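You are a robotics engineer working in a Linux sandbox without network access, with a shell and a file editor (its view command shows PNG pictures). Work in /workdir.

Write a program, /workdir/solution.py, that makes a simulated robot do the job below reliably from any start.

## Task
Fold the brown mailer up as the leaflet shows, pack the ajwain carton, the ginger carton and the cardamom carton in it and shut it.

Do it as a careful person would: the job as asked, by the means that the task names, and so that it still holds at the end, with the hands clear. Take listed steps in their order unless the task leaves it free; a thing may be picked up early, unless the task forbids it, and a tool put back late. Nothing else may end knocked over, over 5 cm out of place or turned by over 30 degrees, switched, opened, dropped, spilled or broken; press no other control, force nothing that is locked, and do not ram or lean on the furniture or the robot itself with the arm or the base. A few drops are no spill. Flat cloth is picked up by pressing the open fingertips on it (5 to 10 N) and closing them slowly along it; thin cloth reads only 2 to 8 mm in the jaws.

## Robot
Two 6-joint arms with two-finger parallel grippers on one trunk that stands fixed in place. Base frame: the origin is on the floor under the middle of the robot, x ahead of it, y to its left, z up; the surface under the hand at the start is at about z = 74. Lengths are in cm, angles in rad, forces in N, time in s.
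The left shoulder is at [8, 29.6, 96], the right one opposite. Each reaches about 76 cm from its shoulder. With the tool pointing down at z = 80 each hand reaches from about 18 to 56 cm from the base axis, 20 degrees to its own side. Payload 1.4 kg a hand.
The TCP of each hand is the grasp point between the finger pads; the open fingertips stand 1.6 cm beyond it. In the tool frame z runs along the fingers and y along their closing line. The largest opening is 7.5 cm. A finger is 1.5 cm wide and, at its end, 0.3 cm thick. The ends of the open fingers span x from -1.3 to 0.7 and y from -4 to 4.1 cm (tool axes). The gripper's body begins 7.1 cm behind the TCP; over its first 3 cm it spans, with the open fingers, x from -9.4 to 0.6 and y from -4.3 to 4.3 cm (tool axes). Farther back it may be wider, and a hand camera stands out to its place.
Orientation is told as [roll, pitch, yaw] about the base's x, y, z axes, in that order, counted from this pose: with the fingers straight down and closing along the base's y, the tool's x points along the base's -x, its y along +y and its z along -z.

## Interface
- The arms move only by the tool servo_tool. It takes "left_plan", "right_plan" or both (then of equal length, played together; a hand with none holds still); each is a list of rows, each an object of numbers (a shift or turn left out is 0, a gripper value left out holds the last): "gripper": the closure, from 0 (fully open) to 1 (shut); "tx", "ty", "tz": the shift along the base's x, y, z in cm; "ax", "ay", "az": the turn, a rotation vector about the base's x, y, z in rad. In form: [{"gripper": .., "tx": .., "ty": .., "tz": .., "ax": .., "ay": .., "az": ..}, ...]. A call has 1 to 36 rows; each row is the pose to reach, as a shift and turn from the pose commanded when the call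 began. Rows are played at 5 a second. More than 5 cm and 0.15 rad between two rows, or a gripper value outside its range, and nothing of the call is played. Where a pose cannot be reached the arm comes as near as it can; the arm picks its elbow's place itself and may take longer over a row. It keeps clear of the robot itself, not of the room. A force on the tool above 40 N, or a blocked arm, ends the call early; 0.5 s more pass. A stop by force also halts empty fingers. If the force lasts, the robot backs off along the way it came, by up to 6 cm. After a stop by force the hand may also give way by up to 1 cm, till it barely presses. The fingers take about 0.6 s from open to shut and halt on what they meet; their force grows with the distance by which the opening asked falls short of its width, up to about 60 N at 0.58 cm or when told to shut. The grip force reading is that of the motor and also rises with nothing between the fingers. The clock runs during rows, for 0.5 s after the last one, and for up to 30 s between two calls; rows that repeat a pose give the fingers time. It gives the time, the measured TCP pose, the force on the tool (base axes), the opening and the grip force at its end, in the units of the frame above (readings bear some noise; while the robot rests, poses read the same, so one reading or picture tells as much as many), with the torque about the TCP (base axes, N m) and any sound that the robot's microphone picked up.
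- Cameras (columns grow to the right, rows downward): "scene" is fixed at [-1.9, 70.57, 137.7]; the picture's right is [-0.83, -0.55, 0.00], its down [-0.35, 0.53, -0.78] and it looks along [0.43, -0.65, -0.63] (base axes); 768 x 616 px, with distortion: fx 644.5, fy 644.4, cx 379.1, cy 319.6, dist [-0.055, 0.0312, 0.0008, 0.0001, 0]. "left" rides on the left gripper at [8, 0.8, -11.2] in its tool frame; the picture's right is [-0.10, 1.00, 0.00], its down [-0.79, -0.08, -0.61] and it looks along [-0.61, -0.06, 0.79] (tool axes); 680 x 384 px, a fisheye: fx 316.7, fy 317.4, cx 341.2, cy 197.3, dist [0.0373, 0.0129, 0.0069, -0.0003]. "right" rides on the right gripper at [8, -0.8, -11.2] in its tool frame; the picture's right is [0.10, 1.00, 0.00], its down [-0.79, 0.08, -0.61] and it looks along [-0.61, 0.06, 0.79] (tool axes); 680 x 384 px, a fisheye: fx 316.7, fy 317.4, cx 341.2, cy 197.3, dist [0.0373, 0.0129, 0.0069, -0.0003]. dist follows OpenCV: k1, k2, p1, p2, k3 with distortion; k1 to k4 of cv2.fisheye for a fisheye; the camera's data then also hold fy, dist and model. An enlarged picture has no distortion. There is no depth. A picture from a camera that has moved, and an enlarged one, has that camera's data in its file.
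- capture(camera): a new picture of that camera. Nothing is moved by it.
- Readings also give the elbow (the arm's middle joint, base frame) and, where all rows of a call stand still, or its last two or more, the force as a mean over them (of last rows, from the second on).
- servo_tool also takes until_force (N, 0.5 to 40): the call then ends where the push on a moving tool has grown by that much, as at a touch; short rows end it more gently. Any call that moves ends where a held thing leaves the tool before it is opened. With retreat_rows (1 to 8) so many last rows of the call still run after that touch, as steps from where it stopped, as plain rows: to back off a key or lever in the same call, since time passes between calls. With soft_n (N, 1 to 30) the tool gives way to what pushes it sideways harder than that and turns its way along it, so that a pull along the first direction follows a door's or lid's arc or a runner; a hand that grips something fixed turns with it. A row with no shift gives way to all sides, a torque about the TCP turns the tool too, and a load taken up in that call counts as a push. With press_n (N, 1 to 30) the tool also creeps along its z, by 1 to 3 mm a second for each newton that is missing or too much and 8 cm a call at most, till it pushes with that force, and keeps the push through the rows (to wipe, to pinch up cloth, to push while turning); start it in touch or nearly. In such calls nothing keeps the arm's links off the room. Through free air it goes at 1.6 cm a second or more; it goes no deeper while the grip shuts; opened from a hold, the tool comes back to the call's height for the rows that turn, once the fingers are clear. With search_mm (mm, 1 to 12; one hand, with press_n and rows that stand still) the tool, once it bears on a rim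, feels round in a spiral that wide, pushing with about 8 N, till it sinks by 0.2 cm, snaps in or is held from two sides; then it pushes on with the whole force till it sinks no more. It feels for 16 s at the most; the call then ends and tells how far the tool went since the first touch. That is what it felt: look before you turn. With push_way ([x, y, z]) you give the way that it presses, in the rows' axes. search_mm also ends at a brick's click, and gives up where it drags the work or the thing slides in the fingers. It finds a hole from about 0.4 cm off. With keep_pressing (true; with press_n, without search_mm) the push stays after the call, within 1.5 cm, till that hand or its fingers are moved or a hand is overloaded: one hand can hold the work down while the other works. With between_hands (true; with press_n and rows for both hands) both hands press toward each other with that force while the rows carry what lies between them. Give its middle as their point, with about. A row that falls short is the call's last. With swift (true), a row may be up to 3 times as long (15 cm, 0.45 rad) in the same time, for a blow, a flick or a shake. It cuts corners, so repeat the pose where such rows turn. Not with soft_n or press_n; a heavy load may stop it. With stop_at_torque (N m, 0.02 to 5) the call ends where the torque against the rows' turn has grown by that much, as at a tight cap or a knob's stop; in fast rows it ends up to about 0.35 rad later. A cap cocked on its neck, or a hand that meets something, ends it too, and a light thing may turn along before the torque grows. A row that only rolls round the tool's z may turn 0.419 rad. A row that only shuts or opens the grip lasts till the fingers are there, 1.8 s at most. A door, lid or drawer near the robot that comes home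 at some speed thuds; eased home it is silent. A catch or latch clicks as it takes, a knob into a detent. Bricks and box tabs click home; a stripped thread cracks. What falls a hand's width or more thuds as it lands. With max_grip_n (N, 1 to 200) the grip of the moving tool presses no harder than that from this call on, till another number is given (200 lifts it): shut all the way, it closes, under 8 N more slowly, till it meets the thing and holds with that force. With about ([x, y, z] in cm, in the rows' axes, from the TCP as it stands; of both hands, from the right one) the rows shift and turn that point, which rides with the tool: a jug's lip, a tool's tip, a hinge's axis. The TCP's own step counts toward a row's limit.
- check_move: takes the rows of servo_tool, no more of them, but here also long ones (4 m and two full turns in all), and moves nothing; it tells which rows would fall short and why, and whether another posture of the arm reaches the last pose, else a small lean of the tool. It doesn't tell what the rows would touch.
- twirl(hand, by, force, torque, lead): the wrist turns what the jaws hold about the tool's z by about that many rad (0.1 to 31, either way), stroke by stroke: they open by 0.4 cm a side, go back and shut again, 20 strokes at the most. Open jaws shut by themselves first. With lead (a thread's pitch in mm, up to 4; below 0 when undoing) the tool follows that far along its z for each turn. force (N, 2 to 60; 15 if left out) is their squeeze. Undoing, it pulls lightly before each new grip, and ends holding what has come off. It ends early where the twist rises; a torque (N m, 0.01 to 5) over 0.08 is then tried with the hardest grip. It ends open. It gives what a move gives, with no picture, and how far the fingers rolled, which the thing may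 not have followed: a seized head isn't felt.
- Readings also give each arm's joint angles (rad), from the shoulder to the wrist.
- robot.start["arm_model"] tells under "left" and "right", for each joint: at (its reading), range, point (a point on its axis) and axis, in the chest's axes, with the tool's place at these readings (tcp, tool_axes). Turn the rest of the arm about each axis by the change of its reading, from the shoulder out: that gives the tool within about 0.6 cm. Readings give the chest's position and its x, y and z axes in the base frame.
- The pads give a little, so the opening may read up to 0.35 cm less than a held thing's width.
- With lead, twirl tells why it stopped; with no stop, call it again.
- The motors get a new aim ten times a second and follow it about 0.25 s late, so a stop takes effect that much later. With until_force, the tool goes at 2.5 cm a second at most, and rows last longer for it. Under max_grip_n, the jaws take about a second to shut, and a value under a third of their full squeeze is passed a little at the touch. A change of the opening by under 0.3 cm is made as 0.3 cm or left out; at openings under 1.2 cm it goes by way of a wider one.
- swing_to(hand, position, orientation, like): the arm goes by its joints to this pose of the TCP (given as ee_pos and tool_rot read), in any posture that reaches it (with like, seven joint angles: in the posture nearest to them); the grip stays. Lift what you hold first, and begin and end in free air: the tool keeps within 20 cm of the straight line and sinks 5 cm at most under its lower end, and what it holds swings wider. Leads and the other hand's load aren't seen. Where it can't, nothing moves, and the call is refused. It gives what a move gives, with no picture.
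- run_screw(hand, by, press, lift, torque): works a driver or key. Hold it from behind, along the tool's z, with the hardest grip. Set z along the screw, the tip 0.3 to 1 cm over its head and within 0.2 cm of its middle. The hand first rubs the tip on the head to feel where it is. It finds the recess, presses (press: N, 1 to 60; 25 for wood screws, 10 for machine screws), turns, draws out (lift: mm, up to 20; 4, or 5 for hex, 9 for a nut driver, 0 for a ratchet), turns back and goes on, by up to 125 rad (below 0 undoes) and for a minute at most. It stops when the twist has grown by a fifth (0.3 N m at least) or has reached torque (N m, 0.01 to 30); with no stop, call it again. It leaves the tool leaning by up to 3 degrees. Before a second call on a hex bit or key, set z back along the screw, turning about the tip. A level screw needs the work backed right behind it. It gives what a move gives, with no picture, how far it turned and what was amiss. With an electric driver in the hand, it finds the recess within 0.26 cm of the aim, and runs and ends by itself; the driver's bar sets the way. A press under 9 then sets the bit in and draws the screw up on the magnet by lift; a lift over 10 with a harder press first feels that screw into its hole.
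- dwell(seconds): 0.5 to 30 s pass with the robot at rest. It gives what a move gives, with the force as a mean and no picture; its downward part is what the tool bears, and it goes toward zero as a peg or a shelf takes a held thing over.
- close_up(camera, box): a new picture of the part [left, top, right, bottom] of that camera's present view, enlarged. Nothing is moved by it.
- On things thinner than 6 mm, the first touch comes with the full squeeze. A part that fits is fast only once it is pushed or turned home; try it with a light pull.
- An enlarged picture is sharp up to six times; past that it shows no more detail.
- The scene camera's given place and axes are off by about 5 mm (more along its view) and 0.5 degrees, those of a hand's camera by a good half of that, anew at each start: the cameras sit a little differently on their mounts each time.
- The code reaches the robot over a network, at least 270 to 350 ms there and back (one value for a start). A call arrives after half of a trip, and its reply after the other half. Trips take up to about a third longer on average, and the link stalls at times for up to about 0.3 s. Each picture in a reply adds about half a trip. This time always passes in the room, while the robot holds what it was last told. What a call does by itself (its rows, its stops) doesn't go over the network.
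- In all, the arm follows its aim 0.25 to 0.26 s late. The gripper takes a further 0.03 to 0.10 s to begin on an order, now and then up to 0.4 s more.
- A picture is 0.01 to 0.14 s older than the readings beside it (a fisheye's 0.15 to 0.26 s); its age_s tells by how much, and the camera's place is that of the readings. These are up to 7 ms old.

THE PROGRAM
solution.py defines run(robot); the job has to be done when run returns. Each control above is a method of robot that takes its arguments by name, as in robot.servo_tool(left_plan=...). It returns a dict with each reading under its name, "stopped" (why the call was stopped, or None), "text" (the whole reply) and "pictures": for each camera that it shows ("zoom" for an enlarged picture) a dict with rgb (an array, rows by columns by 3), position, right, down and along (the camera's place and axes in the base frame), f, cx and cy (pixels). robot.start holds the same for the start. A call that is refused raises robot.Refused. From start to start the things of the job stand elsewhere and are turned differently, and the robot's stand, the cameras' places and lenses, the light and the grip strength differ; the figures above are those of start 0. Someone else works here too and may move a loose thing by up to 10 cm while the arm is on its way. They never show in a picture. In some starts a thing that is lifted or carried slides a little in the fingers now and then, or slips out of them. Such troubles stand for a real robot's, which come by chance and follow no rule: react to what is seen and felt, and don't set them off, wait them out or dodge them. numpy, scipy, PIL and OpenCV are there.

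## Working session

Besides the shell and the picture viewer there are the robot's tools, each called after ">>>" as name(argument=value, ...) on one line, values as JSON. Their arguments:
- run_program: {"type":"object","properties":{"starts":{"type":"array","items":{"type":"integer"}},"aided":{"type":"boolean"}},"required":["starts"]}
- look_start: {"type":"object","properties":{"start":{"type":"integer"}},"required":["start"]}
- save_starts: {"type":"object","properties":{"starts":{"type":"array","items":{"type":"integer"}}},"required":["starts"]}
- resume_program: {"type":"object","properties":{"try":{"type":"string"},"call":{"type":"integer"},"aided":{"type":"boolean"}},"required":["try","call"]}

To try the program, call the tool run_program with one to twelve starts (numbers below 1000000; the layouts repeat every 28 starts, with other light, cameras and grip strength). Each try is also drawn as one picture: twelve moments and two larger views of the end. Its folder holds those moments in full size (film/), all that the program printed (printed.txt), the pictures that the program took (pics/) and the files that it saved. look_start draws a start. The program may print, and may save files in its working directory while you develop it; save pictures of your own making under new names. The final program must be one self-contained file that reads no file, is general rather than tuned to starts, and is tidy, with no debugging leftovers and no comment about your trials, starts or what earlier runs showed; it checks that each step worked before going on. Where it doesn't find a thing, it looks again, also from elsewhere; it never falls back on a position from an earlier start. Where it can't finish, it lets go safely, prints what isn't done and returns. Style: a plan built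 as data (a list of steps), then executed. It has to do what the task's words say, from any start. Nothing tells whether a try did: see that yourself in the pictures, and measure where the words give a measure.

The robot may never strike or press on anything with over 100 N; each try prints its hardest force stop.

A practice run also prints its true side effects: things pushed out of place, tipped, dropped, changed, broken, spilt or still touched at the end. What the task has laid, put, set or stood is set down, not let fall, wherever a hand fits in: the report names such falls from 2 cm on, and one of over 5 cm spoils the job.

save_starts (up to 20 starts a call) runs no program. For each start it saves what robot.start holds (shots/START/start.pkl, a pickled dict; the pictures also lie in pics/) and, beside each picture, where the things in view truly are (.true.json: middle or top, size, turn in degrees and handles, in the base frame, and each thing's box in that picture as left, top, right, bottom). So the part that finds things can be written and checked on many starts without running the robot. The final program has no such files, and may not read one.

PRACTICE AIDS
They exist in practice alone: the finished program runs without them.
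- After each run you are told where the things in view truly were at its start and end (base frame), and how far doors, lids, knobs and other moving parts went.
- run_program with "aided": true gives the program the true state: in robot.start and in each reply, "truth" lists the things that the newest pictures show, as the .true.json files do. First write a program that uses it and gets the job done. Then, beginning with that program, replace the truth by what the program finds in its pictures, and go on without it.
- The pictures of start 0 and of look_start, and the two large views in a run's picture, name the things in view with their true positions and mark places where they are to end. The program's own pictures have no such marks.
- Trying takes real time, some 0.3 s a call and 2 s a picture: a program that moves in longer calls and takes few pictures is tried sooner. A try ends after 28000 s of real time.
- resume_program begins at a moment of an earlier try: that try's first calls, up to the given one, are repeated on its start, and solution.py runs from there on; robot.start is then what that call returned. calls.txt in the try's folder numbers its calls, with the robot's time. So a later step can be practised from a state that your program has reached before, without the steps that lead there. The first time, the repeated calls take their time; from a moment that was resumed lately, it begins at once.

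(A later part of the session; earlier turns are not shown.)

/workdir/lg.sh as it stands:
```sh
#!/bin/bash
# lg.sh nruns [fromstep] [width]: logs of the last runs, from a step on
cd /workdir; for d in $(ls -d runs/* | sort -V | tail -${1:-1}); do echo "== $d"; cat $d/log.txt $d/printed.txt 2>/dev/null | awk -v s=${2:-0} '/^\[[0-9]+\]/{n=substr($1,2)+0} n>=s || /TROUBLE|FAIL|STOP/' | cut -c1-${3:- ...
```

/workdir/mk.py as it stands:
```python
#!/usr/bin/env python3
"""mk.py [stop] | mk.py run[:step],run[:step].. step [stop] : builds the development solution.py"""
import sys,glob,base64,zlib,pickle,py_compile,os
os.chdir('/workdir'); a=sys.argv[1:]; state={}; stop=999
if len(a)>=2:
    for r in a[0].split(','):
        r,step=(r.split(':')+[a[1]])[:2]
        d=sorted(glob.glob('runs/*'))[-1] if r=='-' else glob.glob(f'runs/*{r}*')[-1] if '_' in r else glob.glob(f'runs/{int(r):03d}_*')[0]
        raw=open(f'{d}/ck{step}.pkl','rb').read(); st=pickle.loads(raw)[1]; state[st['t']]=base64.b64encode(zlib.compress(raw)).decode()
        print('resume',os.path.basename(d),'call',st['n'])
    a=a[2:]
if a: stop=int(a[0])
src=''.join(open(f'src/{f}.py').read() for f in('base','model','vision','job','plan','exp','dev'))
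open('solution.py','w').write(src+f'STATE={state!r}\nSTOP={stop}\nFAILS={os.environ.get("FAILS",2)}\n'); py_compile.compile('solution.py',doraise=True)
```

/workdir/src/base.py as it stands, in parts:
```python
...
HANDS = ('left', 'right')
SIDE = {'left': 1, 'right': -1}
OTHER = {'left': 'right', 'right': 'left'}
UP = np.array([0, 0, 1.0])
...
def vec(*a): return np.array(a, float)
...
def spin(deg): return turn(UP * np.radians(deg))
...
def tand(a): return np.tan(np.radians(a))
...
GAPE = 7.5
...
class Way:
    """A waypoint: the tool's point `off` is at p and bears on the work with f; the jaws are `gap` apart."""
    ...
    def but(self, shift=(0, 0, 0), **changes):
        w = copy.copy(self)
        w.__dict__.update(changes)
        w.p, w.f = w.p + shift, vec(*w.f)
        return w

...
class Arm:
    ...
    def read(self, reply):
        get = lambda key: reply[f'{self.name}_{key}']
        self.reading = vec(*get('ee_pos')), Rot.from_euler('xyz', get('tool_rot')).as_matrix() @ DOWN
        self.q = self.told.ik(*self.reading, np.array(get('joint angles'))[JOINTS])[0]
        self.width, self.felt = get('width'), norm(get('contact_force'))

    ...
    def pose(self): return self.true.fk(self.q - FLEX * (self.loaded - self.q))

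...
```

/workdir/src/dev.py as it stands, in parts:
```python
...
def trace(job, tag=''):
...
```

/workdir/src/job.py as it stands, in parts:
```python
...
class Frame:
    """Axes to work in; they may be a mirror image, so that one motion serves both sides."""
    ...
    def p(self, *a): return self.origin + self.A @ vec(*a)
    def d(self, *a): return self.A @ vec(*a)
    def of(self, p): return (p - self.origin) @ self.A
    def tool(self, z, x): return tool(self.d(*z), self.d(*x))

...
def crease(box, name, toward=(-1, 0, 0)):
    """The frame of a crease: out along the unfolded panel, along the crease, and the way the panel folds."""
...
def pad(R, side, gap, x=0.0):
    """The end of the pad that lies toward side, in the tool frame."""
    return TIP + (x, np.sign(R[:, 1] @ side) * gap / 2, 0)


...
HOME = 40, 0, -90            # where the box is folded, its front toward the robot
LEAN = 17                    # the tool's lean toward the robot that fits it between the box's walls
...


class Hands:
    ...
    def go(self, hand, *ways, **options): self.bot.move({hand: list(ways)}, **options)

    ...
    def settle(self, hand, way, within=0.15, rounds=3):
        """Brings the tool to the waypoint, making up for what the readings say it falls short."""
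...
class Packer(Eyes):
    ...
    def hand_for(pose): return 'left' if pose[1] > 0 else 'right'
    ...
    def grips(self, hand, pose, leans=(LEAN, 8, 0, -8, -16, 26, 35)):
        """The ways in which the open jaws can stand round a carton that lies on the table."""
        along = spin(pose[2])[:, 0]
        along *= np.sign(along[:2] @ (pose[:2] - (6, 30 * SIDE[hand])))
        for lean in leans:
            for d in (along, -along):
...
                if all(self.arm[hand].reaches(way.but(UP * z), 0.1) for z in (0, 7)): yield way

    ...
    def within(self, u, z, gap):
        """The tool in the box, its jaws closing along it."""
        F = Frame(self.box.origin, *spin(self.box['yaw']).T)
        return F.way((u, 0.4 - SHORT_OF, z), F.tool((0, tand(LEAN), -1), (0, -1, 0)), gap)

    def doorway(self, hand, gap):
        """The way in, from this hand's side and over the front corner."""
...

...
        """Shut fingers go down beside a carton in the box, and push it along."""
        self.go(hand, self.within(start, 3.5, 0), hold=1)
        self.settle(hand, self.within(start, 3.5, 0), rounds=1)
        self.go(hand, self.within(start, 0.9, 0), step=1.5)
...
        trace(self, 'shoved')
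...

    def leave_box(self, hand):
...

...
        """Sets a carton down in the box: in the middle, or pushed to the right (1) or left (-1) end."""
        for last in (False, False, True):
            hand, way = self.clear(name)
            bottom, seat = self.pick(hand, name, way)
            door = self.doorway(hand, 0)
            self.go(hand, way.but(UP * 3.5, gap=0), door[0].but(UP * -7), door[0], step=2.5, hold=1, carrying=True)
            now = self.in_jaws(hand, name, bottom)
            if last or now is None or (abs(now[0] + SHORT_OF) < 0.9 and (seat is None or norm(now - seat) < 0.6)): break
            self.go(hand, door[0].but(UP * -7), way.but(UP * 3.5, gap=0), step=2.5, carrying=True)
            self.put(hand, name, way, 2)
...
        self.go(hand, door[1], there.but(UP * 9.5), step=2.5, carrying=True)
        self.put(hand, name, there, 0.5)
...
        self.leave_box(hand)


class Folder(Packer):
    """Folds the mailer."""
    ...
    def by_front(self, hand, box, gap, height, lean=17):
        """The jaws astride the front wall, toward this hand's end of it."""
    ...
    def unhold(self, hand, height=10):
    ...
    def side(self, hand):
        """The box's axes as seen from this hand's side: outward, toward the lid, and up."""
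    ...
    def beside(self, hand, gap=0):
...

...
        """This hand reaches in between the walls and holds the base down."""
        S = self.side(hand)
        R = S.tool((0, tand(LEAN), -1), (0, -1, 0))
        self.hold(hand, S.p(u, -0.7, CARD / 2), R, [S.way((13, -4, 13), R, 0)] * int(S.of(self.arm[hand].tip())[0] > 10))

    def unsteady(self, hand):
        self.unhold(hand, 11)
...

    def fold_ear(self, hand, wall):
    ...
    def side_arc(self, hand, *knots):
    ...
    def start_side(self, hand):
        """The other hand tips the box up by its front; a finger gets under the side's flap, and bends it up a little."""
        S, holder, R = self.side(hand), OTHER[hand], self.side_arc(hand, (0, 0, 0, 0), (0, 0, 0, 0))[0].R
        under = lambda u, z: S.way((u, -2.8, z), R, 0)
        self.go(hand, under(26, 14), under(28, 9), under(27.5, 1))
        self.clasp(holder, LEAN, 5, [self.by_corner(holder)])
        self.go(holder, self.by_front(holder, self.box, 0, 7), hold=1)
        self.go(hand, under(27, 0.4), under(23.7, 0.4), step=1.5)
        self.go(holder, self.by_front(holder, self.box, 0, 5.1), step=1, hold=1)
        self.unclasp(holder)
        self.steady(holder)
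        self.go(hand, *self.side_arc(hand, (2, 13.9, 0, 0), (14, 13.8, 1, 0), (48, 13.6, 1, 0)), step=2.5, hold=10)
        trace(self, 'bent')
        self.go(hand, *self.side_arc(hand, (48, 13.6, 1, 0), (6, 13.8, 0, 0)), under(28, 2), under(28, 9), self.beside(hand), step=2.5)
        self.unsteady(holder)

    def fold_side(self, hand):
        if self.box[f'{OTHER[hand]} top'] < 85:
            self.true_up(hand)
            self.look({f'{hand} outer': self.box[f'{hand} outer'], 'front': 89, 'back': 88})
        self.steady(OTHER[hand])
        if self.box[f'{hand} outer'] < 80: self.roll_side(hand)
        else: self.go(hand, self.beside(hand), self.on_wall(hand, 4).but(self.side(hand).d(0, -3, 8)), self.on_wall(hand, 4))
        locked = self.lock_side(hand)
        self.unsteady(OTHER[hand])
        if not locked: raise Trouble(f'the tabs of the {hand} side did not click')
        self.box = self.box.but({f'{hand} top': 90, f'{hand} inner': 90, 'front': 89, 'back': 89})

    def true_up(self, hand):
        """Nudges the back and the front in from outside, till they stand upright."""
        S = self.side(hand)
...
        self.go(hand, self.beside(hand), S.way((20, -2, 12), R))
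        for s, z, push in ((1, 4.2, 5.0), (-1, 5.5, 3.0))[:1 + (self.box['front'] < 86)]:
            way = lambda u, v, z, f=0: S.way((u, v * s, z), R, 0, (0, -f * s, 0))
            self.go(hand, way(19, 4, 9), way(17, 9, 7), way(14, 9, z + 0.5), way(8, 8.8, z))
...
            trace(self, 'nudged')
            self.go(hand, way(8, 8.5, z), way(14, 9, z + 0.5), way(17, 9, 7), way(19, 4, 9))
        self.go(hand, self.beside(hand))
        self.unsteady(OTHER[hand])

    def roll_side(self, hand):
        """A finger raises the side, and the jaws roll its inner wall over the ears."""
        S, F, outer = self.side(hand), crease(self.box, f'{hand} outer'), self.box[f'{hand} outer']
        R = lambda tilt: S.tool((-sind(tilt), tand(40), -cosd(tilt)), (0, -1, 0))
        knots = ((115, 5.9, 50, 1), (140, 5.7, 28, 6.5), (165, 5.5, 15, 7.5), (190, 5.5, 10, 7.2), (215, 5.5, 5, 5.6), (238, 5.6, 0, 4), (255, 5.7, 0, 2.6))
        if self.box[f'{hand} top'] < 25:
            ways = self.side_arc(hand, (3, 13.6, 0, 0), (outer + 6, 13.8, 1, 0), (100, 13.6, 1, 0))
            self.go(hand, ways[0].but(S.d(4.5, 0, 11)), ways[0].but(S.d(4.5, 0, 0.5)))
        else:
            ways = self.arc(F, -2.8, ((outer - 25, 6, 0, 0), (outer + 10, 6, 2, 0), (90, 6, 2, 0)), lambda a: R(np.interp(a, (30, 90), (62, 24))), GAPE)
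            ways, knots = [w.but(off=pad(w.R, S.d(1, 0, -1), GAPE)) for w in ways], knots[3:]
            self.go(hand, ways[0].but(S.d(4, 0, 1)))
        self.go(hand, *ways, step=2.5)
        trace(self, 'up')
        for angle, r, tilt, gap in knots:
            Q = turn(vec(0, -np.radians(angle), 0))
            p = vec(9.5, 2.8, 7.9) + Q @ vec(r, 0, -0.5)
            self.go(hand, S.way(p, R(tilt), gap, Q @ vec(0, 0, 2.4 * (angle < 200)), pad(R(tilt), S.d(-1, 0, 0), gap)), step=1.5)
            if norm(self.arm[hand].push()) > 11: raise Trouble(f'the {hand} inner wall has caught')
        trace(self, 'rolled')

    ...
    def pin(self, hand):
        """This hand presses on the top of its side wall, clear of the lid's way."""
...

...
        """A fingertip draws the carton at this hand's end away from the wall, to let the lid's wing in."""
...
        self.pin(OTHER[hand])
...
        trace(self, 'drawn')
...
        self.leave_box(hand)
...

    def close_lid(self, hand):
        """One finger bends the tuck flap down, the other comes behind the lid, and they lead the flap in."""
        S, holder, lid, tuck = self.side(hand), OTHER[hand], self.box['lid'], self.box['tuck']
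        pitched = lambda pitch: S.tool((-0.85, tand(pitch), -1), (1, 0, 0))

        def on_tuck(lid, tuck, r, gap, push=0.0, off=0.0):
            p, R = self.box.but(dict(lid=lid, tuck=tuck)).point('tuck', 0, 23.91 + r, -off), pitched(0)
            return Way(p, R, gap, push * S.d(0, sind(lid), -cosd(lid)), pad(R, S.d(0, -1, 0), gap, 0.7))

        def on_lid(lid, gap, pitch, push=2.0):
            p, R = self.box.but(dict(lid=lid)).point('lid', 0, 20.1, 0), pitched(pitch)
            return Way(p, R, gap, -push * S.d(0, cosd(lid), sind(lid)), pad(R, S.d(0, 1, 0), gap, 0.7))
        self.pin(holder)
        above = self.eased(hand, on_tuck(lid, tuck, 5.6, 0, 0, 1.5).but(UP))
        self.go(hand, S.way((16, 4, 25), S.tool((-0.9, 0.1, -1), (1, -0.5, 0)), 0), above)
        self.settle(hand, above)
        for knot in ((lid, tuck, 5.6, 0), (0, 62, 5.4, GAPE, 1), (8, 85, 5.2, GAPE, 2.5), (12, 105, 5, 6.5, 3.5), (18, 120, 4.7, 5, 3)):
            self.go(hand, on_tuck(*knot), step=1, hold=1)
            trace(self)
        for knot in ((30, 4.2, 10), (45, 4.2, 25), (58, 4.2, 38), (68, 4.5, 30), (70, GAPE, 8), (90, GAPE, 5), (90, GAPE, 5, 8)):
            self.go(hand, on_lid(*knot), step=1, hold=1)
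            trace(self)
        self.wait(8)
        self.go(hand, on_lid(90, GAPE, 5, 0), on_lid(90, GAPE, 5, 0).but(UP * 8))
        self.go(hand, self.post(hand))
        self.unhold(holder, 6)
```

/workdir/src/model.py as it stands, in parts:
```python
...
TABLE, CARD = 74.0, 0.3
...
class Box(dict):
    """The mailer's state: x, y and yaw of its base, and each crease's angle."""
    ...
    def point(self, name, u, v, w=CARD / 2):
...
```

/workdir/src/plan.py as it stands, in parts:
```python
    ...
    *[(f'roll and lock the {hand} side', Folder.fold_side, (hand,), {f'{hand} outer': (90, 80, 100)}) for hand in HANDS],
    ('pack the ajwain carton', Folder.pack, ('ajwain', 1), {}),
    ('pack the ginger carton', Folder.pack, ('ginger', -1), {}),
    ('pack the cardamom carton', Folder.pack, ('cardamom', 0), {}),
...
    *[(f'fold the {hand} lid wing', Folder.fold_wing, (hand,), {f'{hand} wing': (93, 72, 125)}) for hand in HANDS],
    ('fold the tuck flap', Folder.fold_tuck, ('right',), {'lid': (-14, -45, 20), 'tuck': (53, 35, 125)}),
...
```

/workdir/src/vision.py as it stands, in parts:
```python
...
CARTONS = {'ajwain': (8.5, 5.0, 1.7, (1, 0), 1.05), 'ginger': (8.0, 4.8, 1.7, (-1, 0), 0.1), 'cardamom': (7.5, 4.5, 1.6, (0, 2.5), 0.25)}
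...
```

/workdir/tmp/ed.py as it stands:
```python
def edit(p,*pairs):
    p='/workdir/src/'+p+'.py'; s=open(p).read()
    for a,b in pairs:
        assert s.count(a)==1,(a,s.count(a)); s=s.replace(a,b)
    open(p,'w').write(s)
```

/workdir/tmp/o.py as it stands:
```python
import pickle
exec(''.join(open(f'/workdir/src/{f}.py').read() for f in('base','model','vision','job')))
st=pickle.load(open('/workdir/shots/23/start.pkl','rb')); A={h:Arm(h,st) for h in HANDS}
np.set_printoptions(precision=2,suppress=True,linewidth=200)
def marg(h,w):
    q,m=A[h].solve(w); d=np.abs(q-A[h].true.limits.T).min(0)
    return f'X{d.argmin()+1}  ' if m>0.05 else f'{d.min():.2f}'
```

```bash
cd /workdir && python3 - <<'E'
import sys; sys.path.insert(0,'tmp')
from ed import edit
edit('job',
("""    def steady(self, hand):
""","""    def steady(self, hand, u=5.3):
"""),
("S.p(5.3, -0.7, CARD / 2), R, [S.way","S.p(u, -0.7, CARD / 2), R, [S.way"),
("""        self.go(hand, self.arm[hand].aim.but(self.side(hand).d(10, -4, 3)))
""","""        S, aim = self.side(hand), self.arm[hand].aim
        self.go(hand, aim.but(S.d(15 - S.of(aim.p)[0], -4, 3)))
"""),
("""        R = S.tool((-1, 0, -0.78), (0, -0.1, 1))
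        self.steady(OTHER[hand])
""","""        R = S.tool((-1, 0, -0.73), (0, -0.1, 1))
        self.steady(OTHER[hand], -1.5)
"""),
("((1, 3.9, 2.5), (-1, 5.5, 1.2)):","((1, 4.2, 5.0), (-1, 5.5, 3.0))[:1 + (self.box['front'] < 86)]:"),
("self.go(hand, way(8, 7.2, z), way(8, 6.1, z, push), step=1, hold=2)","self.go(hand, way(8, 7.5, z), way(8, 6.3, z, push), step=1, hold=4)"),
("""                way = Way((*pose[:2], TABLE + 0.25 + abs(lean) / 80), tool(tand(lean) * d - UP, -d), GAPE)
""","""                way = Way(vec(*pose[:2], TABLE + 0.25 + abs(lean) / 80) - SHORT_OF * d, tool(tand(lean) * d - UP, -d), GAPE)
"""),
("""between the box's walls
""","""between the box's walls
SHORT_OF = 1.0               # how far short of its middle a carton is taken, so that the gripper clears the lid
"""),
("F.way((u, 0.4, z), F.tool((0, tand(LEAN), -1)","F.way((u, 0.4 - SHORT_OF, z), F.tool((0, tand(LEAN), -1)"),
("""    def shove(self, hand, start, end, gap):
        \"\"\"Shut fingers go down beside a carton in the box, and push it along as they move and open.\"\"\"
""","""    def shove(self, hand, start, end):
        \"\"\"Shut fingers go down beside a carton in the box, and push it along.\"\"\"
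"""),
("""        self.go(hand, self.within(end, 0.9, 0), self.within(end, 0.9, gap / 2), self.within(end, 0.9, gap), step=0.7, hold=3)
        self.settle(hand, self.within(end, 0.9, gap), rounds=1)
        trace(self, 'shoved')
        self.go(hand, self.within(end - 0.5 * (not gap), 1.2, 0), self.within(end - 0.5 * (not gap), 4, 0), step=1.5)
""","""        self.go(hand, self.within(end, 0.9, 0), step=0.7, hold=3)
        trace(self, 'shoved')
        self.go(hand, self.within(0.7 * end, 1.2, 0), self.within(0.7 * end, 4, 0), step=1.5)
"""),
("""    def make_room(self):
        \"\"\"The jaws part the two cartons in the box, for the third.\"\"\"
        hand = self.hand_for(self.cartons['cardamom'])
        self.go(hand, *self.doorway(hand, 0), self.within(1.4, 10, 0))
        self.shove(hand, 1.4, -0.1, 4.7)
        self.leave_box(hand)

    def pack(self, name, u, pushed_to=None):
        \"\"\"Sets a carton down in the box, so far along it.\"\"\"
""","""    def pack(self, name, end):
        \"\"\"Sets a carton down in the box: in the middle, or pushed to the right (1) or left (-1) end.\"\"\"
"""),
("abs(now[0]) < 1.5 and","abs(now[0] + SHORT_OF) < 0.9 and"),
("""        there = self.within(u, CARD + bottom, 0)
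        if now is not None: there = there.but(-(there.R @ now) * (1, 1, 0))
""","""        there = self.within(2 * end, CARD + bottom, 0)
"""),
("if pushed_to: self.shove(hand, u - 4, pushed_to - CARTONS[name][1] / 2 - 0.5, 0)","if end: self.shove(hand, -2 * end, (8.7 - CARTONS[name][1]) * end)"),
("""    def close_lid(self, hand):
""","""    def snug(self, hand):
        \"\"\"A fingertip draws the carton at this hand's end away from the wall, to let the lid's wing in.\"\"\"
        way = lambda u, z, f=(0, 0, 0): self.within(-u * SIDE[hand], z, 0).but(f=self.side(hand).d(*f))
        self.pin(OTHER[hand])
        self.go(hand, *self.doorway(hand, 0), way(5.4, 9), way(5.4, 3.5), hold=1)
        self.settle(hand, way(5.4, 3.5), rounds=1)
        pull = (-2.5, 0, -5)
        self.go(hand, way(5.4, 2.2), way(5.4, 2.2, (0, 0, -5)), way(5.4, 2.2, pull), way(3.7, 2.2, pull), step=0.7, hold=2)
        trace(self, 'drawn')
        self.go(hand, way(3.7, 2.2, (0, 0, -3)), way(3.7, 2.2), way(3.7, 4), step=1.5)
        self.leave_box(hand)
        self.unhold(OTHER[hand], 6)

    def close_lid(self, hand):
"""))
edit('plan',
("""('ajwain', 2.0, 5.2)""","('ajwain', 1)"),("('ginger', -2.4)","('ginger', -1)"),("('cardamom', -0.1), {}),\n","('cardamom', 0), {}),\n    *[(f'draw the {hand} carton off its wall', Folder.snug, (hand,), {}) for hand in HANDS],\n"),
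("    ('make room for the third carton', Folder.make_room, (), {}),\n",""))
E
FAILS=1 ./mk.py 089_start24,089_start5,089_start21 16; ./dry.py 5 24
```

```text
resume 089_start24 call 268
resume 089_start5 call 316
resume 089_start21 call 323
5 last 26 434s
24 last 26 434s
```

>>> resume_program(try="089_start5", call=316, aided=true)

```text
start 5: the program ran to its end; ended at 801 s after 47 calls; force stops 2, the hardest at 40 N; side effects: mailer is still touched; picture: runs/092_start5/film.png
truly, at the start (base frame, cm): brown mailer middle [40.6, 1.7, 74.1], turned -111.0 degrees; ajwain carton middle [35.4, 27.9, 74.8], turned 58.0 degrees; brown mailer inside top [41.0, 1.6, 74.3], turned -111.0 degrees; ginger carton middle [48.4, 36.1, 74.8], turned 94.0 degrees; cardamom carton middle [43.6, -29.1, 74.8], turned -123.0 degrees; brown mailer left front ear middle [36.5, 16.2, 74.1], turned to -0.0 degrees (shut 90.0, open 0.0); brown mailer left wall top middle [47.0, 18.0, 74.1], turned to 0.0 degrees (shut 90.0, open 0.0); brown mailer left outer wall middle [45.5, 14.3, 74.1], turned to -0.0 degrees (shut 90.0, open 0.0); brown mailer left inner wall middle [48.4, 21.6, 74.1], turned to 0.0 degrees (shut 90.0, open 0.0); brown mailer front wall middle [32.0, 5.1, 74.1], turned to -0.0 degrees (shut 90.0, open 0.0); brown mailer left back ear middle [53.5, 9.6, 74.1], turned to 0.0 degrees (shut 90.0, open 0.0); brown mailer right inner wall middle [32.8, -18.2, 74.1], turned to 0.0 degrees (shut 90.0, open 0.0); brown mailer right front ear middle [27.7, -6.2, 74.1], turned to -0.0 degrees (shut 90.0, open 0.0); brown mailer back wall middle [49.3, -1.7, 74.1], turned to -0.0 degrees (shut 90.0, open 0.0); brown mailer right wall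 top middle [34.3, -14.6, 74.1], turned to 0.0 degrees (shut 90.0, open 0.0); brown mailer right outer wall middle [35.7, -10.9, 74.1], turned to -0.0 degrees (shut 90.0, open 0.0)
truly, at the end (base frame, cm): brown mailer middle [40.8, 0.2, 74.1], turned -87.0 degrees; ajwain carton middle [39.0, 45.7, 74.8], turned 0.0 degrees; brown mailer inside top [41.2, 0.2, 74.3], turned -87.0 degrees; ginger carton middle [52.6, 45.5, 74.8], turned 0.0 degrees; brown mailer right front ear middle [38.2, -9.4, 77.7], turned to 91.6 degrees (shut 90.0, open 0.0); brown mailer right back ear middle [45.1, -9.0, 78.0], turned to 90.8 degrees (shut 90.0, open 0.0); brown mailer front wall middle [35.1, -0.1, 77.8], turned to 89.1 degrees (shut 90.0, open 0.0); brown mailer left inner wall middle [39.6, 21.1, 77.5], turned to -0.2 degrees (shut 90.0, open 0.0); brown mailer right outer wall middle [41.6, -13.2, 75.1], turned to 15.7 degrees (shut 90.0, open 0.0); brown mailer back wall middle [47.0, 0.5, 77.8], turned to 80.6 degrees (shut 90.0, open 0.0); brown mailer left wall top middle [39.8, 17.3, 76.3], turned to 0.1 degrees (shut 90.0, open 0.0); brown mailer right wall top middle [41.8, -17.0, 76.2], turned to 1.0 degrees (shut 90.0, open 0.0); brown mailer left outer wall middle [40.0, 13.5, 75.2], turned to 16.7 degrees (shut 90.0, open 0.0); brown mailer left front ear middle [37.1, 9.4, 77.7], turned to 91.1 degrees (shut 90.0, open 0.0); brown mailer right inner wall middle [42.0, -20.7, 77.4], turned to 1.0 degrees (shut 90.0, open 0.0); brown mailer lid middle [50.1, 0.7, 86.3], turned to -17.1 degrees (shut 90.0, open 0.0)
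truly, parts that move: brown mailer left front ear turns from 90 (shut) to 0 (open) degrees: -0 at the start, -55.4 to 156.5 on the way, 91.1 at the end; brown mailer left wall top turns from 90 (shut) to 0 (open) degrees: 0 at the start, 0 to 9.2 on the way, 0.1 at the end; brown mailer left outer wall turns from 90 (shut) to 0 (open) degrees: -0 at the start, -0 to 38.4 on the way, 16.7 at the end; brown mailer left inner wall turns from 90 (shut) to 0 (open) degrees: 0 at the start, -0.2 to 8.4 on the way, -0.2 at the end; brown mailer front wall turns from 90 (shut) to 0 (open) degrees: -0 at the start, -0 to 154.3 on the way, 89.1 at the end; brown mailer left back ear turns from 90 (shut) to 0 (open) degrees: 0 at the start, -69.3 to 153.5 on the way, 89.4 at the end; brown mailer right inner wall turns from 90 (shut) to 0 (open) degrees: 0 at the start, 0 to 8.6 on the way, 1 at the end; brown mailer right front ear turns from 90 (shut) to 0 (open) degrees: -0 at the start, -55.4 to 157.2 on the way, 91.6 at the end
```

```bash
cd /workdir && ./lg.sh 1 16 170 | grep -v 'every row'
```

```text
== runs/092_start5
[16] roll and lock the left side call 316 t=683
  holding right 25
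  nudged M0.1,-0.4 y2 B=80 |l -8.0,6.9,4.3 e0,0.6,0.1 P-1,-7,-0 |r -1.5,-1.0,0.8 e0.0,-0.3,0.4 P-0,1,-24
  look15 40.5,0.1,-89 leak0.0 err 0.1,-0.1,0.5 Lid:-10/-17 lbe:83/89 rbe:86/91
  holding right 25
STOP stopped in row 3 (left hand): the force on the tool passed its limit at 40 N (the readings are from after the stop); the commanded pose is now the mea
TROUBLE a move ended early: stopped in row 3 (left hand): the force on the tool passed its limit at 40 N (the readings are from after the stop); the commanded pose is now
  fail M-0.1,0 y-0 |l -26.7,3.0,0.8 P-0,-0,0 |r 5.3,-0.7,0.5 P0,-0,-22
  look16 40.6,0.1,-89 leak0.1 err 0.1,0,0.6 Lid:-10/-17 lbe:82/89 rfe:88/92 rbe:85/91
  holding right 28
  nudged M-0.1,-0.3 y1 lt=0 li=-0 |l -8.2,6.8,4.1 e-0.2,0.5,-0.1 P3,-2,-1 |r -1.2,-1.6,0.6 e0.3,-0.9,0.2 P-0,1,-24
  look17 40.4,0.1,-87 leak0.2 err 0.1,-0.1,0.3 lbe:81/89 rfe:87/92 rbe:84/91
  holding right 28
STOP stopped in row 3 (left hand): the force on the tool passed its limit at 40 N (the readings are from after the stop); the commanded pose is now the mea
TROUBLE a move ended early: stopped in row 3 (left hand): the force on the tool passed its limit at 40 N (the readings are from after the stop); the commanded pose is now
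  fail M-0.1,-0.1 y-0 |l -27.0,3.1,0.8 P0,-0,1 |r 5.7,-1.3,0.2 e0.4,-0.6,-0.2 P-0,0,-23
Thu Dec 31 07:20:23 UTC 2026
```

```bash
cd /workdir; tail -22 runs/092_start5/calls.txt | cut -c1-200; ls runs/092_start5/pics runs/092_start5/film; python3 tmp/mz.py 092 zoom 2 640
```

```text
342 748.6 s capture
343 749.1 s capture
344 754.7 s servo_tool
345 757.1 s servo_tool
346 758.1 s servo_tool
347 764.1 s servo_tool
348 766.4 s servo_tool
349 769.0 s servo_tool
350 771.3 s servo_tool
351 774.7 s servo_tool
352 777.5 s servo_tool
353 779.4 s servo_tool
354 783.0 s servo_tool
355 783.4 s capture
356 783.9 s capture
357 789.4 s servo_tool
358 791.6 s servo_tool
359 792.7 s servo_tool
360 797.3 s servo_tool
361 798.6 s servo_tool
362 800.6 s servo_tool
363 800.9 s close_up
runs/092_start5/film:
00_0s.png
01_35s.png
02_60s.png
03_96s.png
04_136s.png
05_188s.png
06_239s.png
07_338s.png
08_471s.png
09_613s.png
10_682s.png
11_801s.png

runs/092_start5/pics:
368_right.json
368_right.png
380_left.json
380_left.png
381_right.json
381_right.png
389_zoom.json
389_zoom.png
395_left.json
395_left.png
396_right.json
396_right.png
409_left.json
409_left.png
410_right.json
410_right.png
417_zoom.json
417_zoom.png
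```

View /workdir/tmp/a.jpg

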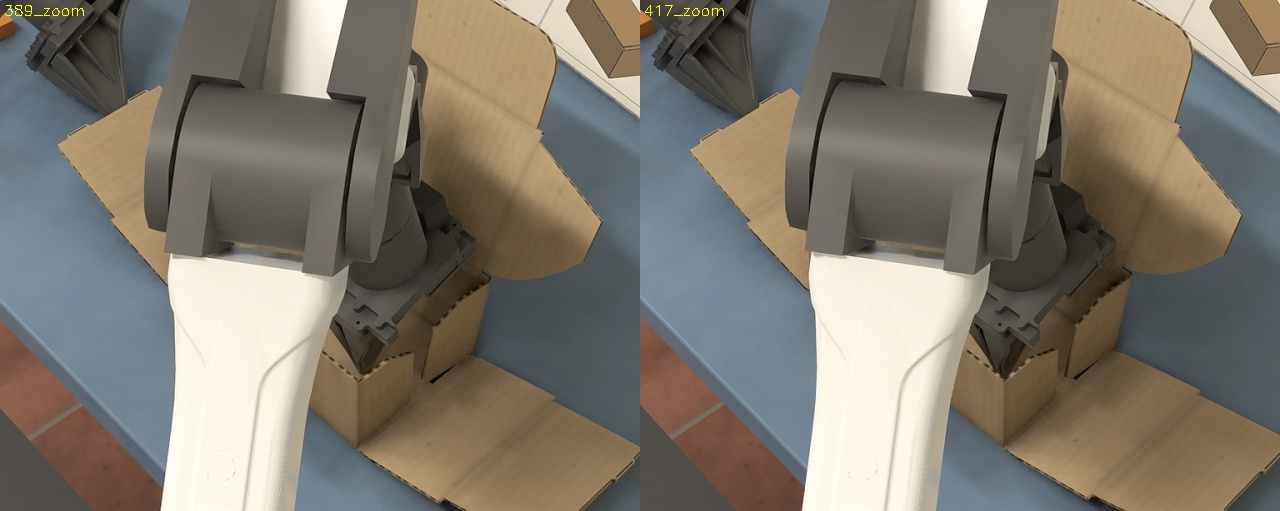

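```bash
cd /workdir && cat > solution.py <<'E'
def run(robot):
    r=robot.start
    show=lambda r: print(r['left_ee_pos'],r['left_tool_rot'],r['left_contact_force'],r['left_width'],r['left_joint angles'],r['stopped'] if 'stopped' in r else '')
    show(r)
    for i in range(6):
        r=robot.servo_tool(left_plan=[dict(ty=-0.75,tz=-0.08)]*2); show(r)
    robot.capture(camera='left'); robot.capture(camera='scene')
E
```

```text
(no output)
```

>>> resume_program(try="092_start5", call=360, aided=true)

```text
start 5: the program ran to its end; ended at 806 s after 8 calls; force stops 1, the hardest at 40 N; side effects: mailer is still touched; picture: runs/093_start5/film.png
truly, at the start (base frame, cm): brown mailer middle [40.6, 1.7, 74.1], turned -111.0 degrees; ajwain carton middle [35.4, 27.9, 74.8], turned 58.0 degrees; brown mailer inside top [41.0, 1.6, 74.3], turned -111.0 degrees; ginger carton middle [48.4, 36.1, 74.8], turned 94.0 degrees; cardamom carton middle [43.6, -29.1, 74.8], turned -123.0 degrees; brown mailer left front ear middle [36.5, 16.2, 74.1], turned to -0.0 degrees (shut 90.0, open 0.0); brown mailer left wall top middle [47.0, 18.0, 74.1], turned to 0.0 degrees (shut 90.0, open 0.0); brown mailer left outer wall middle [45.5, 14.3, 74.1], turned to -0.0 degrees (shut 90.0, open 0.0); brown mailer left inner wall middle [48.4, 21.6, 74.1], turned to 0.0 degrees (shut 90.0, open 0.0); brown mailer front wall middle [32.0, 5.1, 74.1], turned to -0.0 degrees (shut 90.0, open 0.0); brown mailer left back ear middle [53.5, 9.6, 74.1], turned to 0.0 degrees (shut 90.0, open 0.0); brown mailer right inner wall middle [32.8, -18.2, 74.1], turned to 0.0 degrees (shut 90.0, open 0.0); brown mailer right front ear middle [27.7, -6.2,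 74.1], turned to -0.0 degrees (shut 90.0, open 0.0); brown mailer back wall middle [49.3, -1.7, 74.1], turned to -0.0 degrees (shut 90.0, open 0.0); brown mailer right wall top middle [34.3, -14.6, 74.1], turned to 0.0 degrees (shut 90.0, open 0.0); brown mailer right outer wall middle [35.7, -10.9, 74.1], turned to -0.0 degrees (shut 90.0, open 0.0)
truly, at the end (base frame, cm): brown mailer middle [40.8, 0.2, 74.1], turned -87.0 degrees; ajwain carton middle [39.0, 45.7, 74.8], turned 0.0 degrees; ginger carton middle [52.6, 45.5, 74.8], turned 0.0 degrees; cardamom carton middle [38.5, -45.6, 74.8], turned 180.0 degrees; brown mailer right front ear middle [38.1, -9.4, 77.7], turned to 91.6 degrees (shut 90.0, open 0.0); brown mailer left inner wall middle [39.6, 21.1, 77.5], turned to -0.2 degrees (shut 90.0, open 0.0); brown mailer right back ear middle [45.0, -9.0, 78.0], turned to 90.8 degrees (shut 90.0, open 0.0); brown mailer front wall middle [35.1, -0.1, 77.8], turned to 89.1 degrees (shut 90.0, open 0.0); brown mailer right outer wall middle [41.5, -13.2, 75.1], turned to 15.7 degrees (shut 90.0, open 0.0); brown mailer left wall top middle [39.8, 17.3, 76.4], turned to 0.1 degrees (shut 90.0, open 0.0); brown mailer back wall middle [47.0, 0.5, 77.8], turned to 80.6 degrees (shut 90.0, open 0.0); brown mailer right wall top middle [41.8, -17.0, 76.2], turned to 1.0 degrees (shut 90.0, open 0.0); brown mailer left outer wall middle [40.0, 13.5, 75.2], turned to 16.7 degrees (shut 90.0, open 0.0); brown mailer left front ear middle [37.1, 9.4, 77.7], turned to 91.1 degrees (shut 90.0, open 0.0); brown mailer right inner wall middle [42.0, -20.7, 77.4], turned to 1.0 degrees (shut 90.0, open 0.0); brown mailer lid middle [50.1, 0.7, 86.3], turned to -17.1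 degrees (shut 90.0, open 0.0)
truly, parts that move: brown mailer left front ear turns from 90 (shut) to 0 (open) degrees: -0 at the start, -0 to 91.1 on the way, 91.1 at the end; brown mailer left wall top turns from 90 (shut) to 0 (open) degrees: 0 at the start, 0 to 1 on the way, 0.1 at the end; brown mailer left outer wall turns from 90 (shut) to 0 (open) degrees: -0 at the start, -0 to 17 on the way, 16.7 at the end; brown mailer left inner wall turns from 90 (shut) to 0 (open) degrees: 0 at the start, -0.2 to 1.1 on the way, -0.2 at the end; brown mailer front wall turns from 90 (shut) to 0 (open) degrees: -0 at the start, -0 to 89.1 on the way, 89.1 at the end; brown mailer left back ear turns from 90 (shut) to 0 (open) degrees: 0 at the start, 0 to 89.4 on the way, 89.4 at the end; brown mailer right inner wall turns from 90 (shut) to 0 (open) degrees: 0 at the start, 0 to 1.2 on the way, 1 at the end; brown mailer right front ear turns from 90 (shut) to 0 (open) degrees: -0 at the start, -0 to 91.7 on the way, 91.6 at the end
[41.48, 29.84, 75.53] [-0.948, -0.209, 0.316] [-2.4, -1.9, 2.6] 0.0 [-0.38, 0.81, 0.0, 1.981, 0.234, 0.613, -0.112] None
[41.51, 29.49, 75.34] [-0.951, -0.204, 0.327] [-0.2, 0.5, 0.4] 0.0 [-0.372, 0.81, 0.0, 1.998, 0.192, 0.613, -0.079] None
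[41.59, 29.06, 75.3] [-0.957, -0.203, 0.339] [0.6, 3.9, 0.4] 0.0 [-0.363, 0.806, 0.0, 2.018, 0.15, 0.611, -0.042] None
[41.62, 28.3, 75.31] [-0.962, -0.199, 0.34] [2.3, 4.7, 0.2] 0.0 [-0.344, 0.801, 0.0, 2.035, 0.112, 0.609, -0.007] None
[41.65, 27.43, 75.32] [-0.967, -0.204, 0.337] [0.7, 2.1, -0.4] 0.0 [-0.323, 0.796, 0.0, 2.058, 0.065, 0.607, 0.024] None
[41.68, 26.59, 75.34] [-0.972, -0.201, 0.335] [0.3, 2.0, 0.6] 0.0 [-0.3, 0.792, 0.0, 2.075, 0.024, 0.607, 0.059] None
[41.77, 26.21, 75.35] [-0.975, -0.201, 0.347] [0.5, 5.5, 1.7] 0.0 [-0.291, 0.789, 0.0, 2.094, -0.021, 0.609, 0.096] None
```

```bash
cd /workdir && cat runs/093*/printed.txt; python3 tmp/mz.py 093 left,scene 2 700 -2:
```

```text
[41.48, 29.84, 75.53] [-0.948, -0.209, 0.316] [-2.4, -1.9, 2.6] 0.0 [-0.38, 0.81, 0.0, 1.981, 0.234, 0.613, -0.112] None
[41.51, 29.49, 75.34] [-0.951, -0.204, 0.327] [-0.2, 0.5, 0.4] 0.0 [-0.372, 0.81, 0.0, 1.998, 0.192, 0.613, -0.079] None
[41.59, 29.06, 75.3] [-0.957, -0.203, 0.339] [0.6, 3.9, 0.4] 0.0 [-0.363, 0.806, 0.0, 2.018, 0.15, 0.611, -0.042] None
[41.62, 28.3, 75.31] [-0.962, -0.199, 0.34] [2.3, 4.7, 0.2] 0.0 [-0.344, 0.801, 0.0, 2.035, 0.112, 0.609, -0.007] None
[41.65, 27.43, 75.32] [-0.967, -0.204, 0.337] [0.7, 2.1, -0.4] 0.0 [-0.323, 0.796, 0.0, 2.058, 0.065, 0.607, 0.024] None
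[41.68, 26.59, 75.34] [-0.972, -0.201, 0.335] [0.3, 2.0, 0.6] 0.0 [-0.3, 0.792, 0.0, 2.075, 0.024, 0.607, 0.059] None
[41.77, 26.21, 75.35] [-0.975, -0.201, 0.347] [0.5, 5.5, 1.7] 0.0 [-0.291, 0.789, 0.0, 2.094, -0.021, 0.609, 0.096] None
```

```bash
cd /workdir && python3 - <<'E'
import sys,re; sys.path.insert(0,'tmp')
from ed import edit
s=open('src/job.py').read()
old=s[s.index("    def true_up(self, hand):"):s.index("    def roll_side(self, hand):")]
edit('job',
("    def steady(self, hand, u=5.3):\n","    def steady(self, hand):\n"),
("S.p(u, -0.7, CARD / 2), R, [S.way","S.p(5.3, -0.7, CARD / 2), R, [S.way"),
(old,'''    def true_up(self, hand):
        """The open jaws go round the lid's wing, and the far finger draws the back wall upright."""
        S, back = self.side(hand), self.box['back']

        def way(angle, out, n, push=0):
            F = crease(self.box.but(dict(back=angle)), f'{hand} wing', UP)
            R = F.tool((-1, -tand(35), tand(10)), (0, 1, 0))
            return F.way((out, 15.3, n), R, GAPE, (0, 0, push), pad(R, F.d(0, 0, -1), GAPE))
        self.steady(OTHER[hand])
        self.go(hand, self.beside(hand), way(back, 9, -4.2).but(UP * 2), way(back, 0.8, -3))
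        self.go(hand, way(back, 0.8, -0.3), way(93, 0.8, -0.15, 2), step=0.8, hold=4)
        trace(self, 'nudged')
        self.go(hand, way(88, 0.8, -3), way(88, 9, -4.2).but(UP * 2), self.beside(hand))
        self.unsteady(OTHER[hand])

'''),
("""            ways = self.side_arc(hand, (3, 13.6, 0, 0), (outer + 6, 13.8, 1, 0), (100, 13.6, 1, 0))
            self.go(hand, ways[0].but(S.d(4.5, 0, 11)), ways[0].but(S.d(4.5, 0, 0.5)))
""","""            ways = self.side_arc(hand, (0.45 * outer, 13.6, 0, 0), (outer + 6, 13.8, 1, 0), (100, 13.6, 1, 0))
            self.go(hand, ways[0].but(S.d(4.5, 0, 11)), ways[0].but(S.d(4.5, 0, 0.5)))
            self.go(hand, ways[0], step=1.2)
"""),
("self.go(hand, under(27, 0.4), under(23.7, 0.4), step=1.5)","self.go(hand, under(27, 0.5), under(23.7, 0.5), step=0.8)"),
("self.by_front(holder, self.box, 0, 7), hold=1)","self.by_front(holder, self.box, 0, 7.3), hold=1)"),
("'front': 89, 'back': 88})","'back': 88})"))
E
FAILS=1 ./mk.py 089_start24,089_start5,089_start21 16; ./dry.py 5
```

```text
resume 089_start24 call 268
resume 089_start5 call 316
resume 089_start21 call 323
5 16 TROUBLE the left hand cannot reach [47. 18. 86.]
5 last 16 8s
```

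>>> resume_program(try="089_start5", call=316, aided=true)

```text
start 5: the program ran to its end; ended at 713 s after 14 calls; force stops 0; side effects: mailer is still touched; picture: runs/094_start5/film.png
truly, at the start (base frame, cm): brown mailer middle [40.6, 1.7, 74.1], turned -111.0 degrees; ajwain carton middle [35.4, 27.9, 74.8], turned 58.0 degrees; brown mailer inside top [41.0, 1.6, 74.3], turned -111.0 degrees; ginger carton middle [48.4, 36.1, 74.8], turned 94.0 degrees; cardamom carton middle [43.6, -29.1, 74.8], turned -123.0 degrees; brown mailer left front ear middle [36.5, 16.2, 74.1], turned to -0.0 degrees (shut 90.0, open 0.0); brown mailer left wall top middle [47.0, 18.0, 74.1], turned to 0.0 degrees (shut 90.0, open 0.0); brown mailer left outer wall middle [45.5, 14.3, 74.1], turned to -0.0 degrees (shut 90.0, open 0.0); brown mailer left inner wall middle [48.4, 21.6, 74.1], turned to 0.0 degrees (shut 90.0, open 0.0); brown mailer front wall middle [32.0, 5.1, 74.1], turned to -0.0 degrees (shut 90.0, open 0.0); brown mailer left back ear middle [53.5, 9.6, 74.1], turned to 0.0 degrees (shut 90.0, open 0.0); brown mailer right inner wall middle [32.8, -18.2, 74.1], turned to 0.0 degrees (shut 90.0, open 0.0); brown mailer right front ear middle [27.7, -6.2, 74.1], turned to -0.0 degrees (shut 90.0, open 0.0); brown mailer back wall middle [49.3, -1.7, 74.1], turned to -0.0 degrees (shut 90.0, open 0.0); brown mailer right wall top middle [34.3, -14.6, 74.1], turned to 0.0 degrees (shut 90.0, open 0.0); brown mailer right outer wall middle [35.7, -10.9, 74.1], turned to -0.0 degrees (shut 90.0, open 0.0)
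truly, at the end (base frame, cm): brown mailer middle [41.2, 0.1, 74.1], turned -91.0 degrees; ajwain carton middle [39.0, 45.7, 74.8], turned 0.0 degrees; brown mailer inside top [41.6, 0.1, 74.3], turned -91.0 degrees; ginger carton middle [52.6, 45.5, 74.8], turned 0.0 degrees; brown mailer right front ear middle [37.8, -9.3, 77.7], turned to 91.6 degrees (shut 90.0, open 0.0); brown mailer right back ear middle [44.9, -9.4, 78.1], turned to 90.9 degrees (shut 90.0, open 0.0); brown mailer front wall middle [35.4, 0.2, 77.8], turned to 89.1 degrees (shut 90.0, open 0.0); brown mailer right outer wall middle [40.9, -13.3, 75.2], turned to 16.2 degrees (shut 90.0, open 0.0); brown mailer back wall middle [47.6, 0.0, 77.7], turned to 77.6 degrees (shut 90.0, open 0.0); brown mailer right wall top middle [40.9, -17.1, 76.3], turned to 1.2 degrees (shut 90.0, open 0.0); brown mailer left front ear middle [38.1, 9.6, 77.7], turned to 91.1 degrees (shut 90.0, open 0.0); brown mailer left back ear middle [45.2, 9.6, 78.1], turned to 89.4 degrees (shut 90.0, open 0.0); brown mailer lid middle [51.1, -0.1, 86.1], turned to -17.1 degrees (shut 90.0, open 0.0); brown mailer right inner wall middle [40.8, -20.8, 77.5], turned to 1.2 degrees (shut 90.0, open 0.0); brown mailer right lid wing middle [50.9, -11.5, 86.0], turned to 0.1 degrees (shut 90.0, open 0.0); brown mailer left inner wall middle [41.5, 21.0, 77.4], turned to 1.1 degrees (shut 90.0, open 0.0)
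truly, parts that move: brown mailer left front ear turns from 90 (shut) to 0 (open) degrees: -0 at the start, -0 to 91.1 on the way, 91.1 at the end; brown mailer left wall top turns from 90 (shut) to 0 (open) degrees: 0 at the start, 0 to 1 on the way, 1 at the end; brown mailer left outer wall turns from 90 (shut) to 0 (open) degrees: -0 at the start, -0 to 15.8 on the way, 15.7 at the end; brown mailer left inner wall turns from 90 (shut) to 0 (open) degrees: 0 at the start, 0 to 1.1 on the way, 1.1 at the end; brown mailer front wall turns from 90 (shut) to 0 (open) degrees: -0 at the start, -0 to 89.1 on the way, 89.1 at the end; brown mailer left back ear turns from 90 (shut) to 0 (open) degrees: 0 at the start, 0 to 89.4 on the way, 89.4 at the end; brown mailer right inner wall turns from 90 (shut) to 0 (open) degrees: 0 at the start, 0 to 1.2 on the way, 1.2 at the end; brown mailer right front ear turns from 90 (shut) to 0 (open) degrees: -0 at the start, -0 to 91.7 on the way, 91.6 at the end
```

```bash
cd /workdir && ./lg.sh 1 16 170 | grep -v 'every row'
```

```text
== runs/094_start5
[16] roll and lock the left side call 316 t=683
  holding right 26
TROUBLE the left hand cannot reach [48. 18. 86.]
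  fail |r 5.4,-0.7,0.7 P-0,0,-24
  look15 40.8,0.2,-91 leak0.1 err 0.1,0.1,0.4 Lid:-8/-17 lbe:83/89 rbe:86/91
  holding right 25
TROUBLE the left hand cannot reach [48. 18. 86.]
  fail M0.1,-0.1 y-0 lo=16
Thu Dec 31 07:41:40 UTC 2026
```

```bash
cd /workdir && cat > tmp/t.py <<'E'
exec(open('tmp/o.py').read())
for hand in ('left',):
  for X in (39,42):
    box=Box(X,0,-90); R=spin(-90); S=Frame(box.origin,-SIDE[hand]*R[:,0],R[:,1],UP)
    for slope in (0.5,0.7,1.0):
      for yaw in (0,-0.1,-0.2,-0.3):
        out=[]
        for roll in (0,0.25):
          Rt=S.tool((-1,yaw,-slope),(0,roll,1))
          out+=[marg(hand,S.way(p,Rt,GAPE,off=pad(Rt,S.d(0,1,0),GAPE))) for p in ((18,13,12),(9.5,11,9.6),(9.5,5,9.6))]+['|']
        print(X,slope,yaw,*out)
E
python3 tmp/t.py
```

```text
39 0.5 0 0.45 0.36 0.34 | 0.45 0.06 0.03 |
39 0.5 -0.1 0.22 0.43 0.43 | 0.25 0.30 0.28 |
39 0.5 -0.2 X4   0.44 0.44 | X4   0.44 0.44 |
39 0.5 -0.3 X4   0.20 0.45 | X4   0.24 0.47 |
39 0.7 0 0.56 0.35 0.33 | 0.39 0.02 X6   |
39 0.7 -0.1 0.33 0.54 0.52 | 0.37 0.22 0.19 |
39 0.7 -0.2 0.12 0.56 0.58 | 0.15 0.40 0.38 |
39 0.7 -0.3 X4   0.33 0.56 | X4   0.37 0.56 |
39 1.0 0 0.58 0.33 0.30 | 0.25 X6   X6   |
39 1.0 -0.1 0.41 0.48 0.46 | 0.39 0.10 0.07 |
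39 1.0 -0.2 0.24 0.60 0.61 | 0.28 0.26 0.23 |
39 1.0 -0.3 0.06 0.43 0.63 | 0.11 0.41 0.39 |
42 0.5 0 0.40 0.37 0.35 | 0.44 0.07 0.04 |
42 0.5 -0.1 0.09 0.43 0.43 | 0.14 0.31 0.29 |
42 0.5 -0.2 X4   0.35 0.44 | X4   0.39 0.44 |
42 0.5 -0.3 X4   0.01 0.33 | X4   0.08 0.36 |
42 0.7 0 0.47 0.36 0.34 | 0.37 0.03 0.01 |
42 0.7 -0.1 0.22 0.55 0.54 | 0.26 0.23 0.20 |
42 0.7 -0.2 X4   0.44 0.58 | 0.02 0.41 0.39 |
42 0.7 -0.3 X4   0.17 0.45 | X4   0.23 0.48 |
42 1.0 0 0.50 0.34 0.31 | 0.24 X6   X6   |
42 1.0 -0.1 0.30 0.49 0.47 | 0.35 0.11 0.09 |
42 1.0 -0.2 0.10 0.49 0.63 | 0.16 0.27 0.25 |
42 1.0 -0.3 X4   0.29 0.54 | X4   0.35 0.40 |
```

```bash
cd /workdir && python3 - <<'E'
import sys,re; sys.path.insert(0,'tmp')
from ed import edit
s=open('src/job.py').read()
old=s[s.index("    def true_up(self, hand):"):s.index("    def roll_side(self, hand):")]
edit('job',
(old,'''    def true_up(self, hand):
        """The open jaws go round the lid's wing, and the far finger draws the back wall upright."""
        S = self.side(hand)
        R = S.tool((-1, -0.03, -0.7), (0, 0.1, 1))
        way = lambda u, v, z, push=0: S.way((u, v, z), R, GAPE, (0, -push, 0), pad(R, S.d(0, 1, 0), GAPE))
        behind = S.of(self.box.but(dict(lid=-14)).point('lid', 0, 19.5))[1] + 3
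        self.steady(OTHER[hand])
        self.go(hand, self.beside(hand), way(18.5, behind, 15), way(9.8, behind, 9.8))
        self.go(hand, way(9.8, 6, 9.8, 1), step=0.8, hold=4)
        trace(self, 'nudged')
        self.go(hand, way(9.8, 9.8, 9.8), way(18.5, 10, 15), self.beside(hand))
        self.unsteady(OTHER[hand])

'''))
E
FAILS=1 ./mk.py 089_start24,089_start5,089_start21 16; ./dry.py 5
```

```text
resume 089_start24 call 268
resume 089_start5 call 316
resume 089_start21 call 323
5 last 26 435s
```

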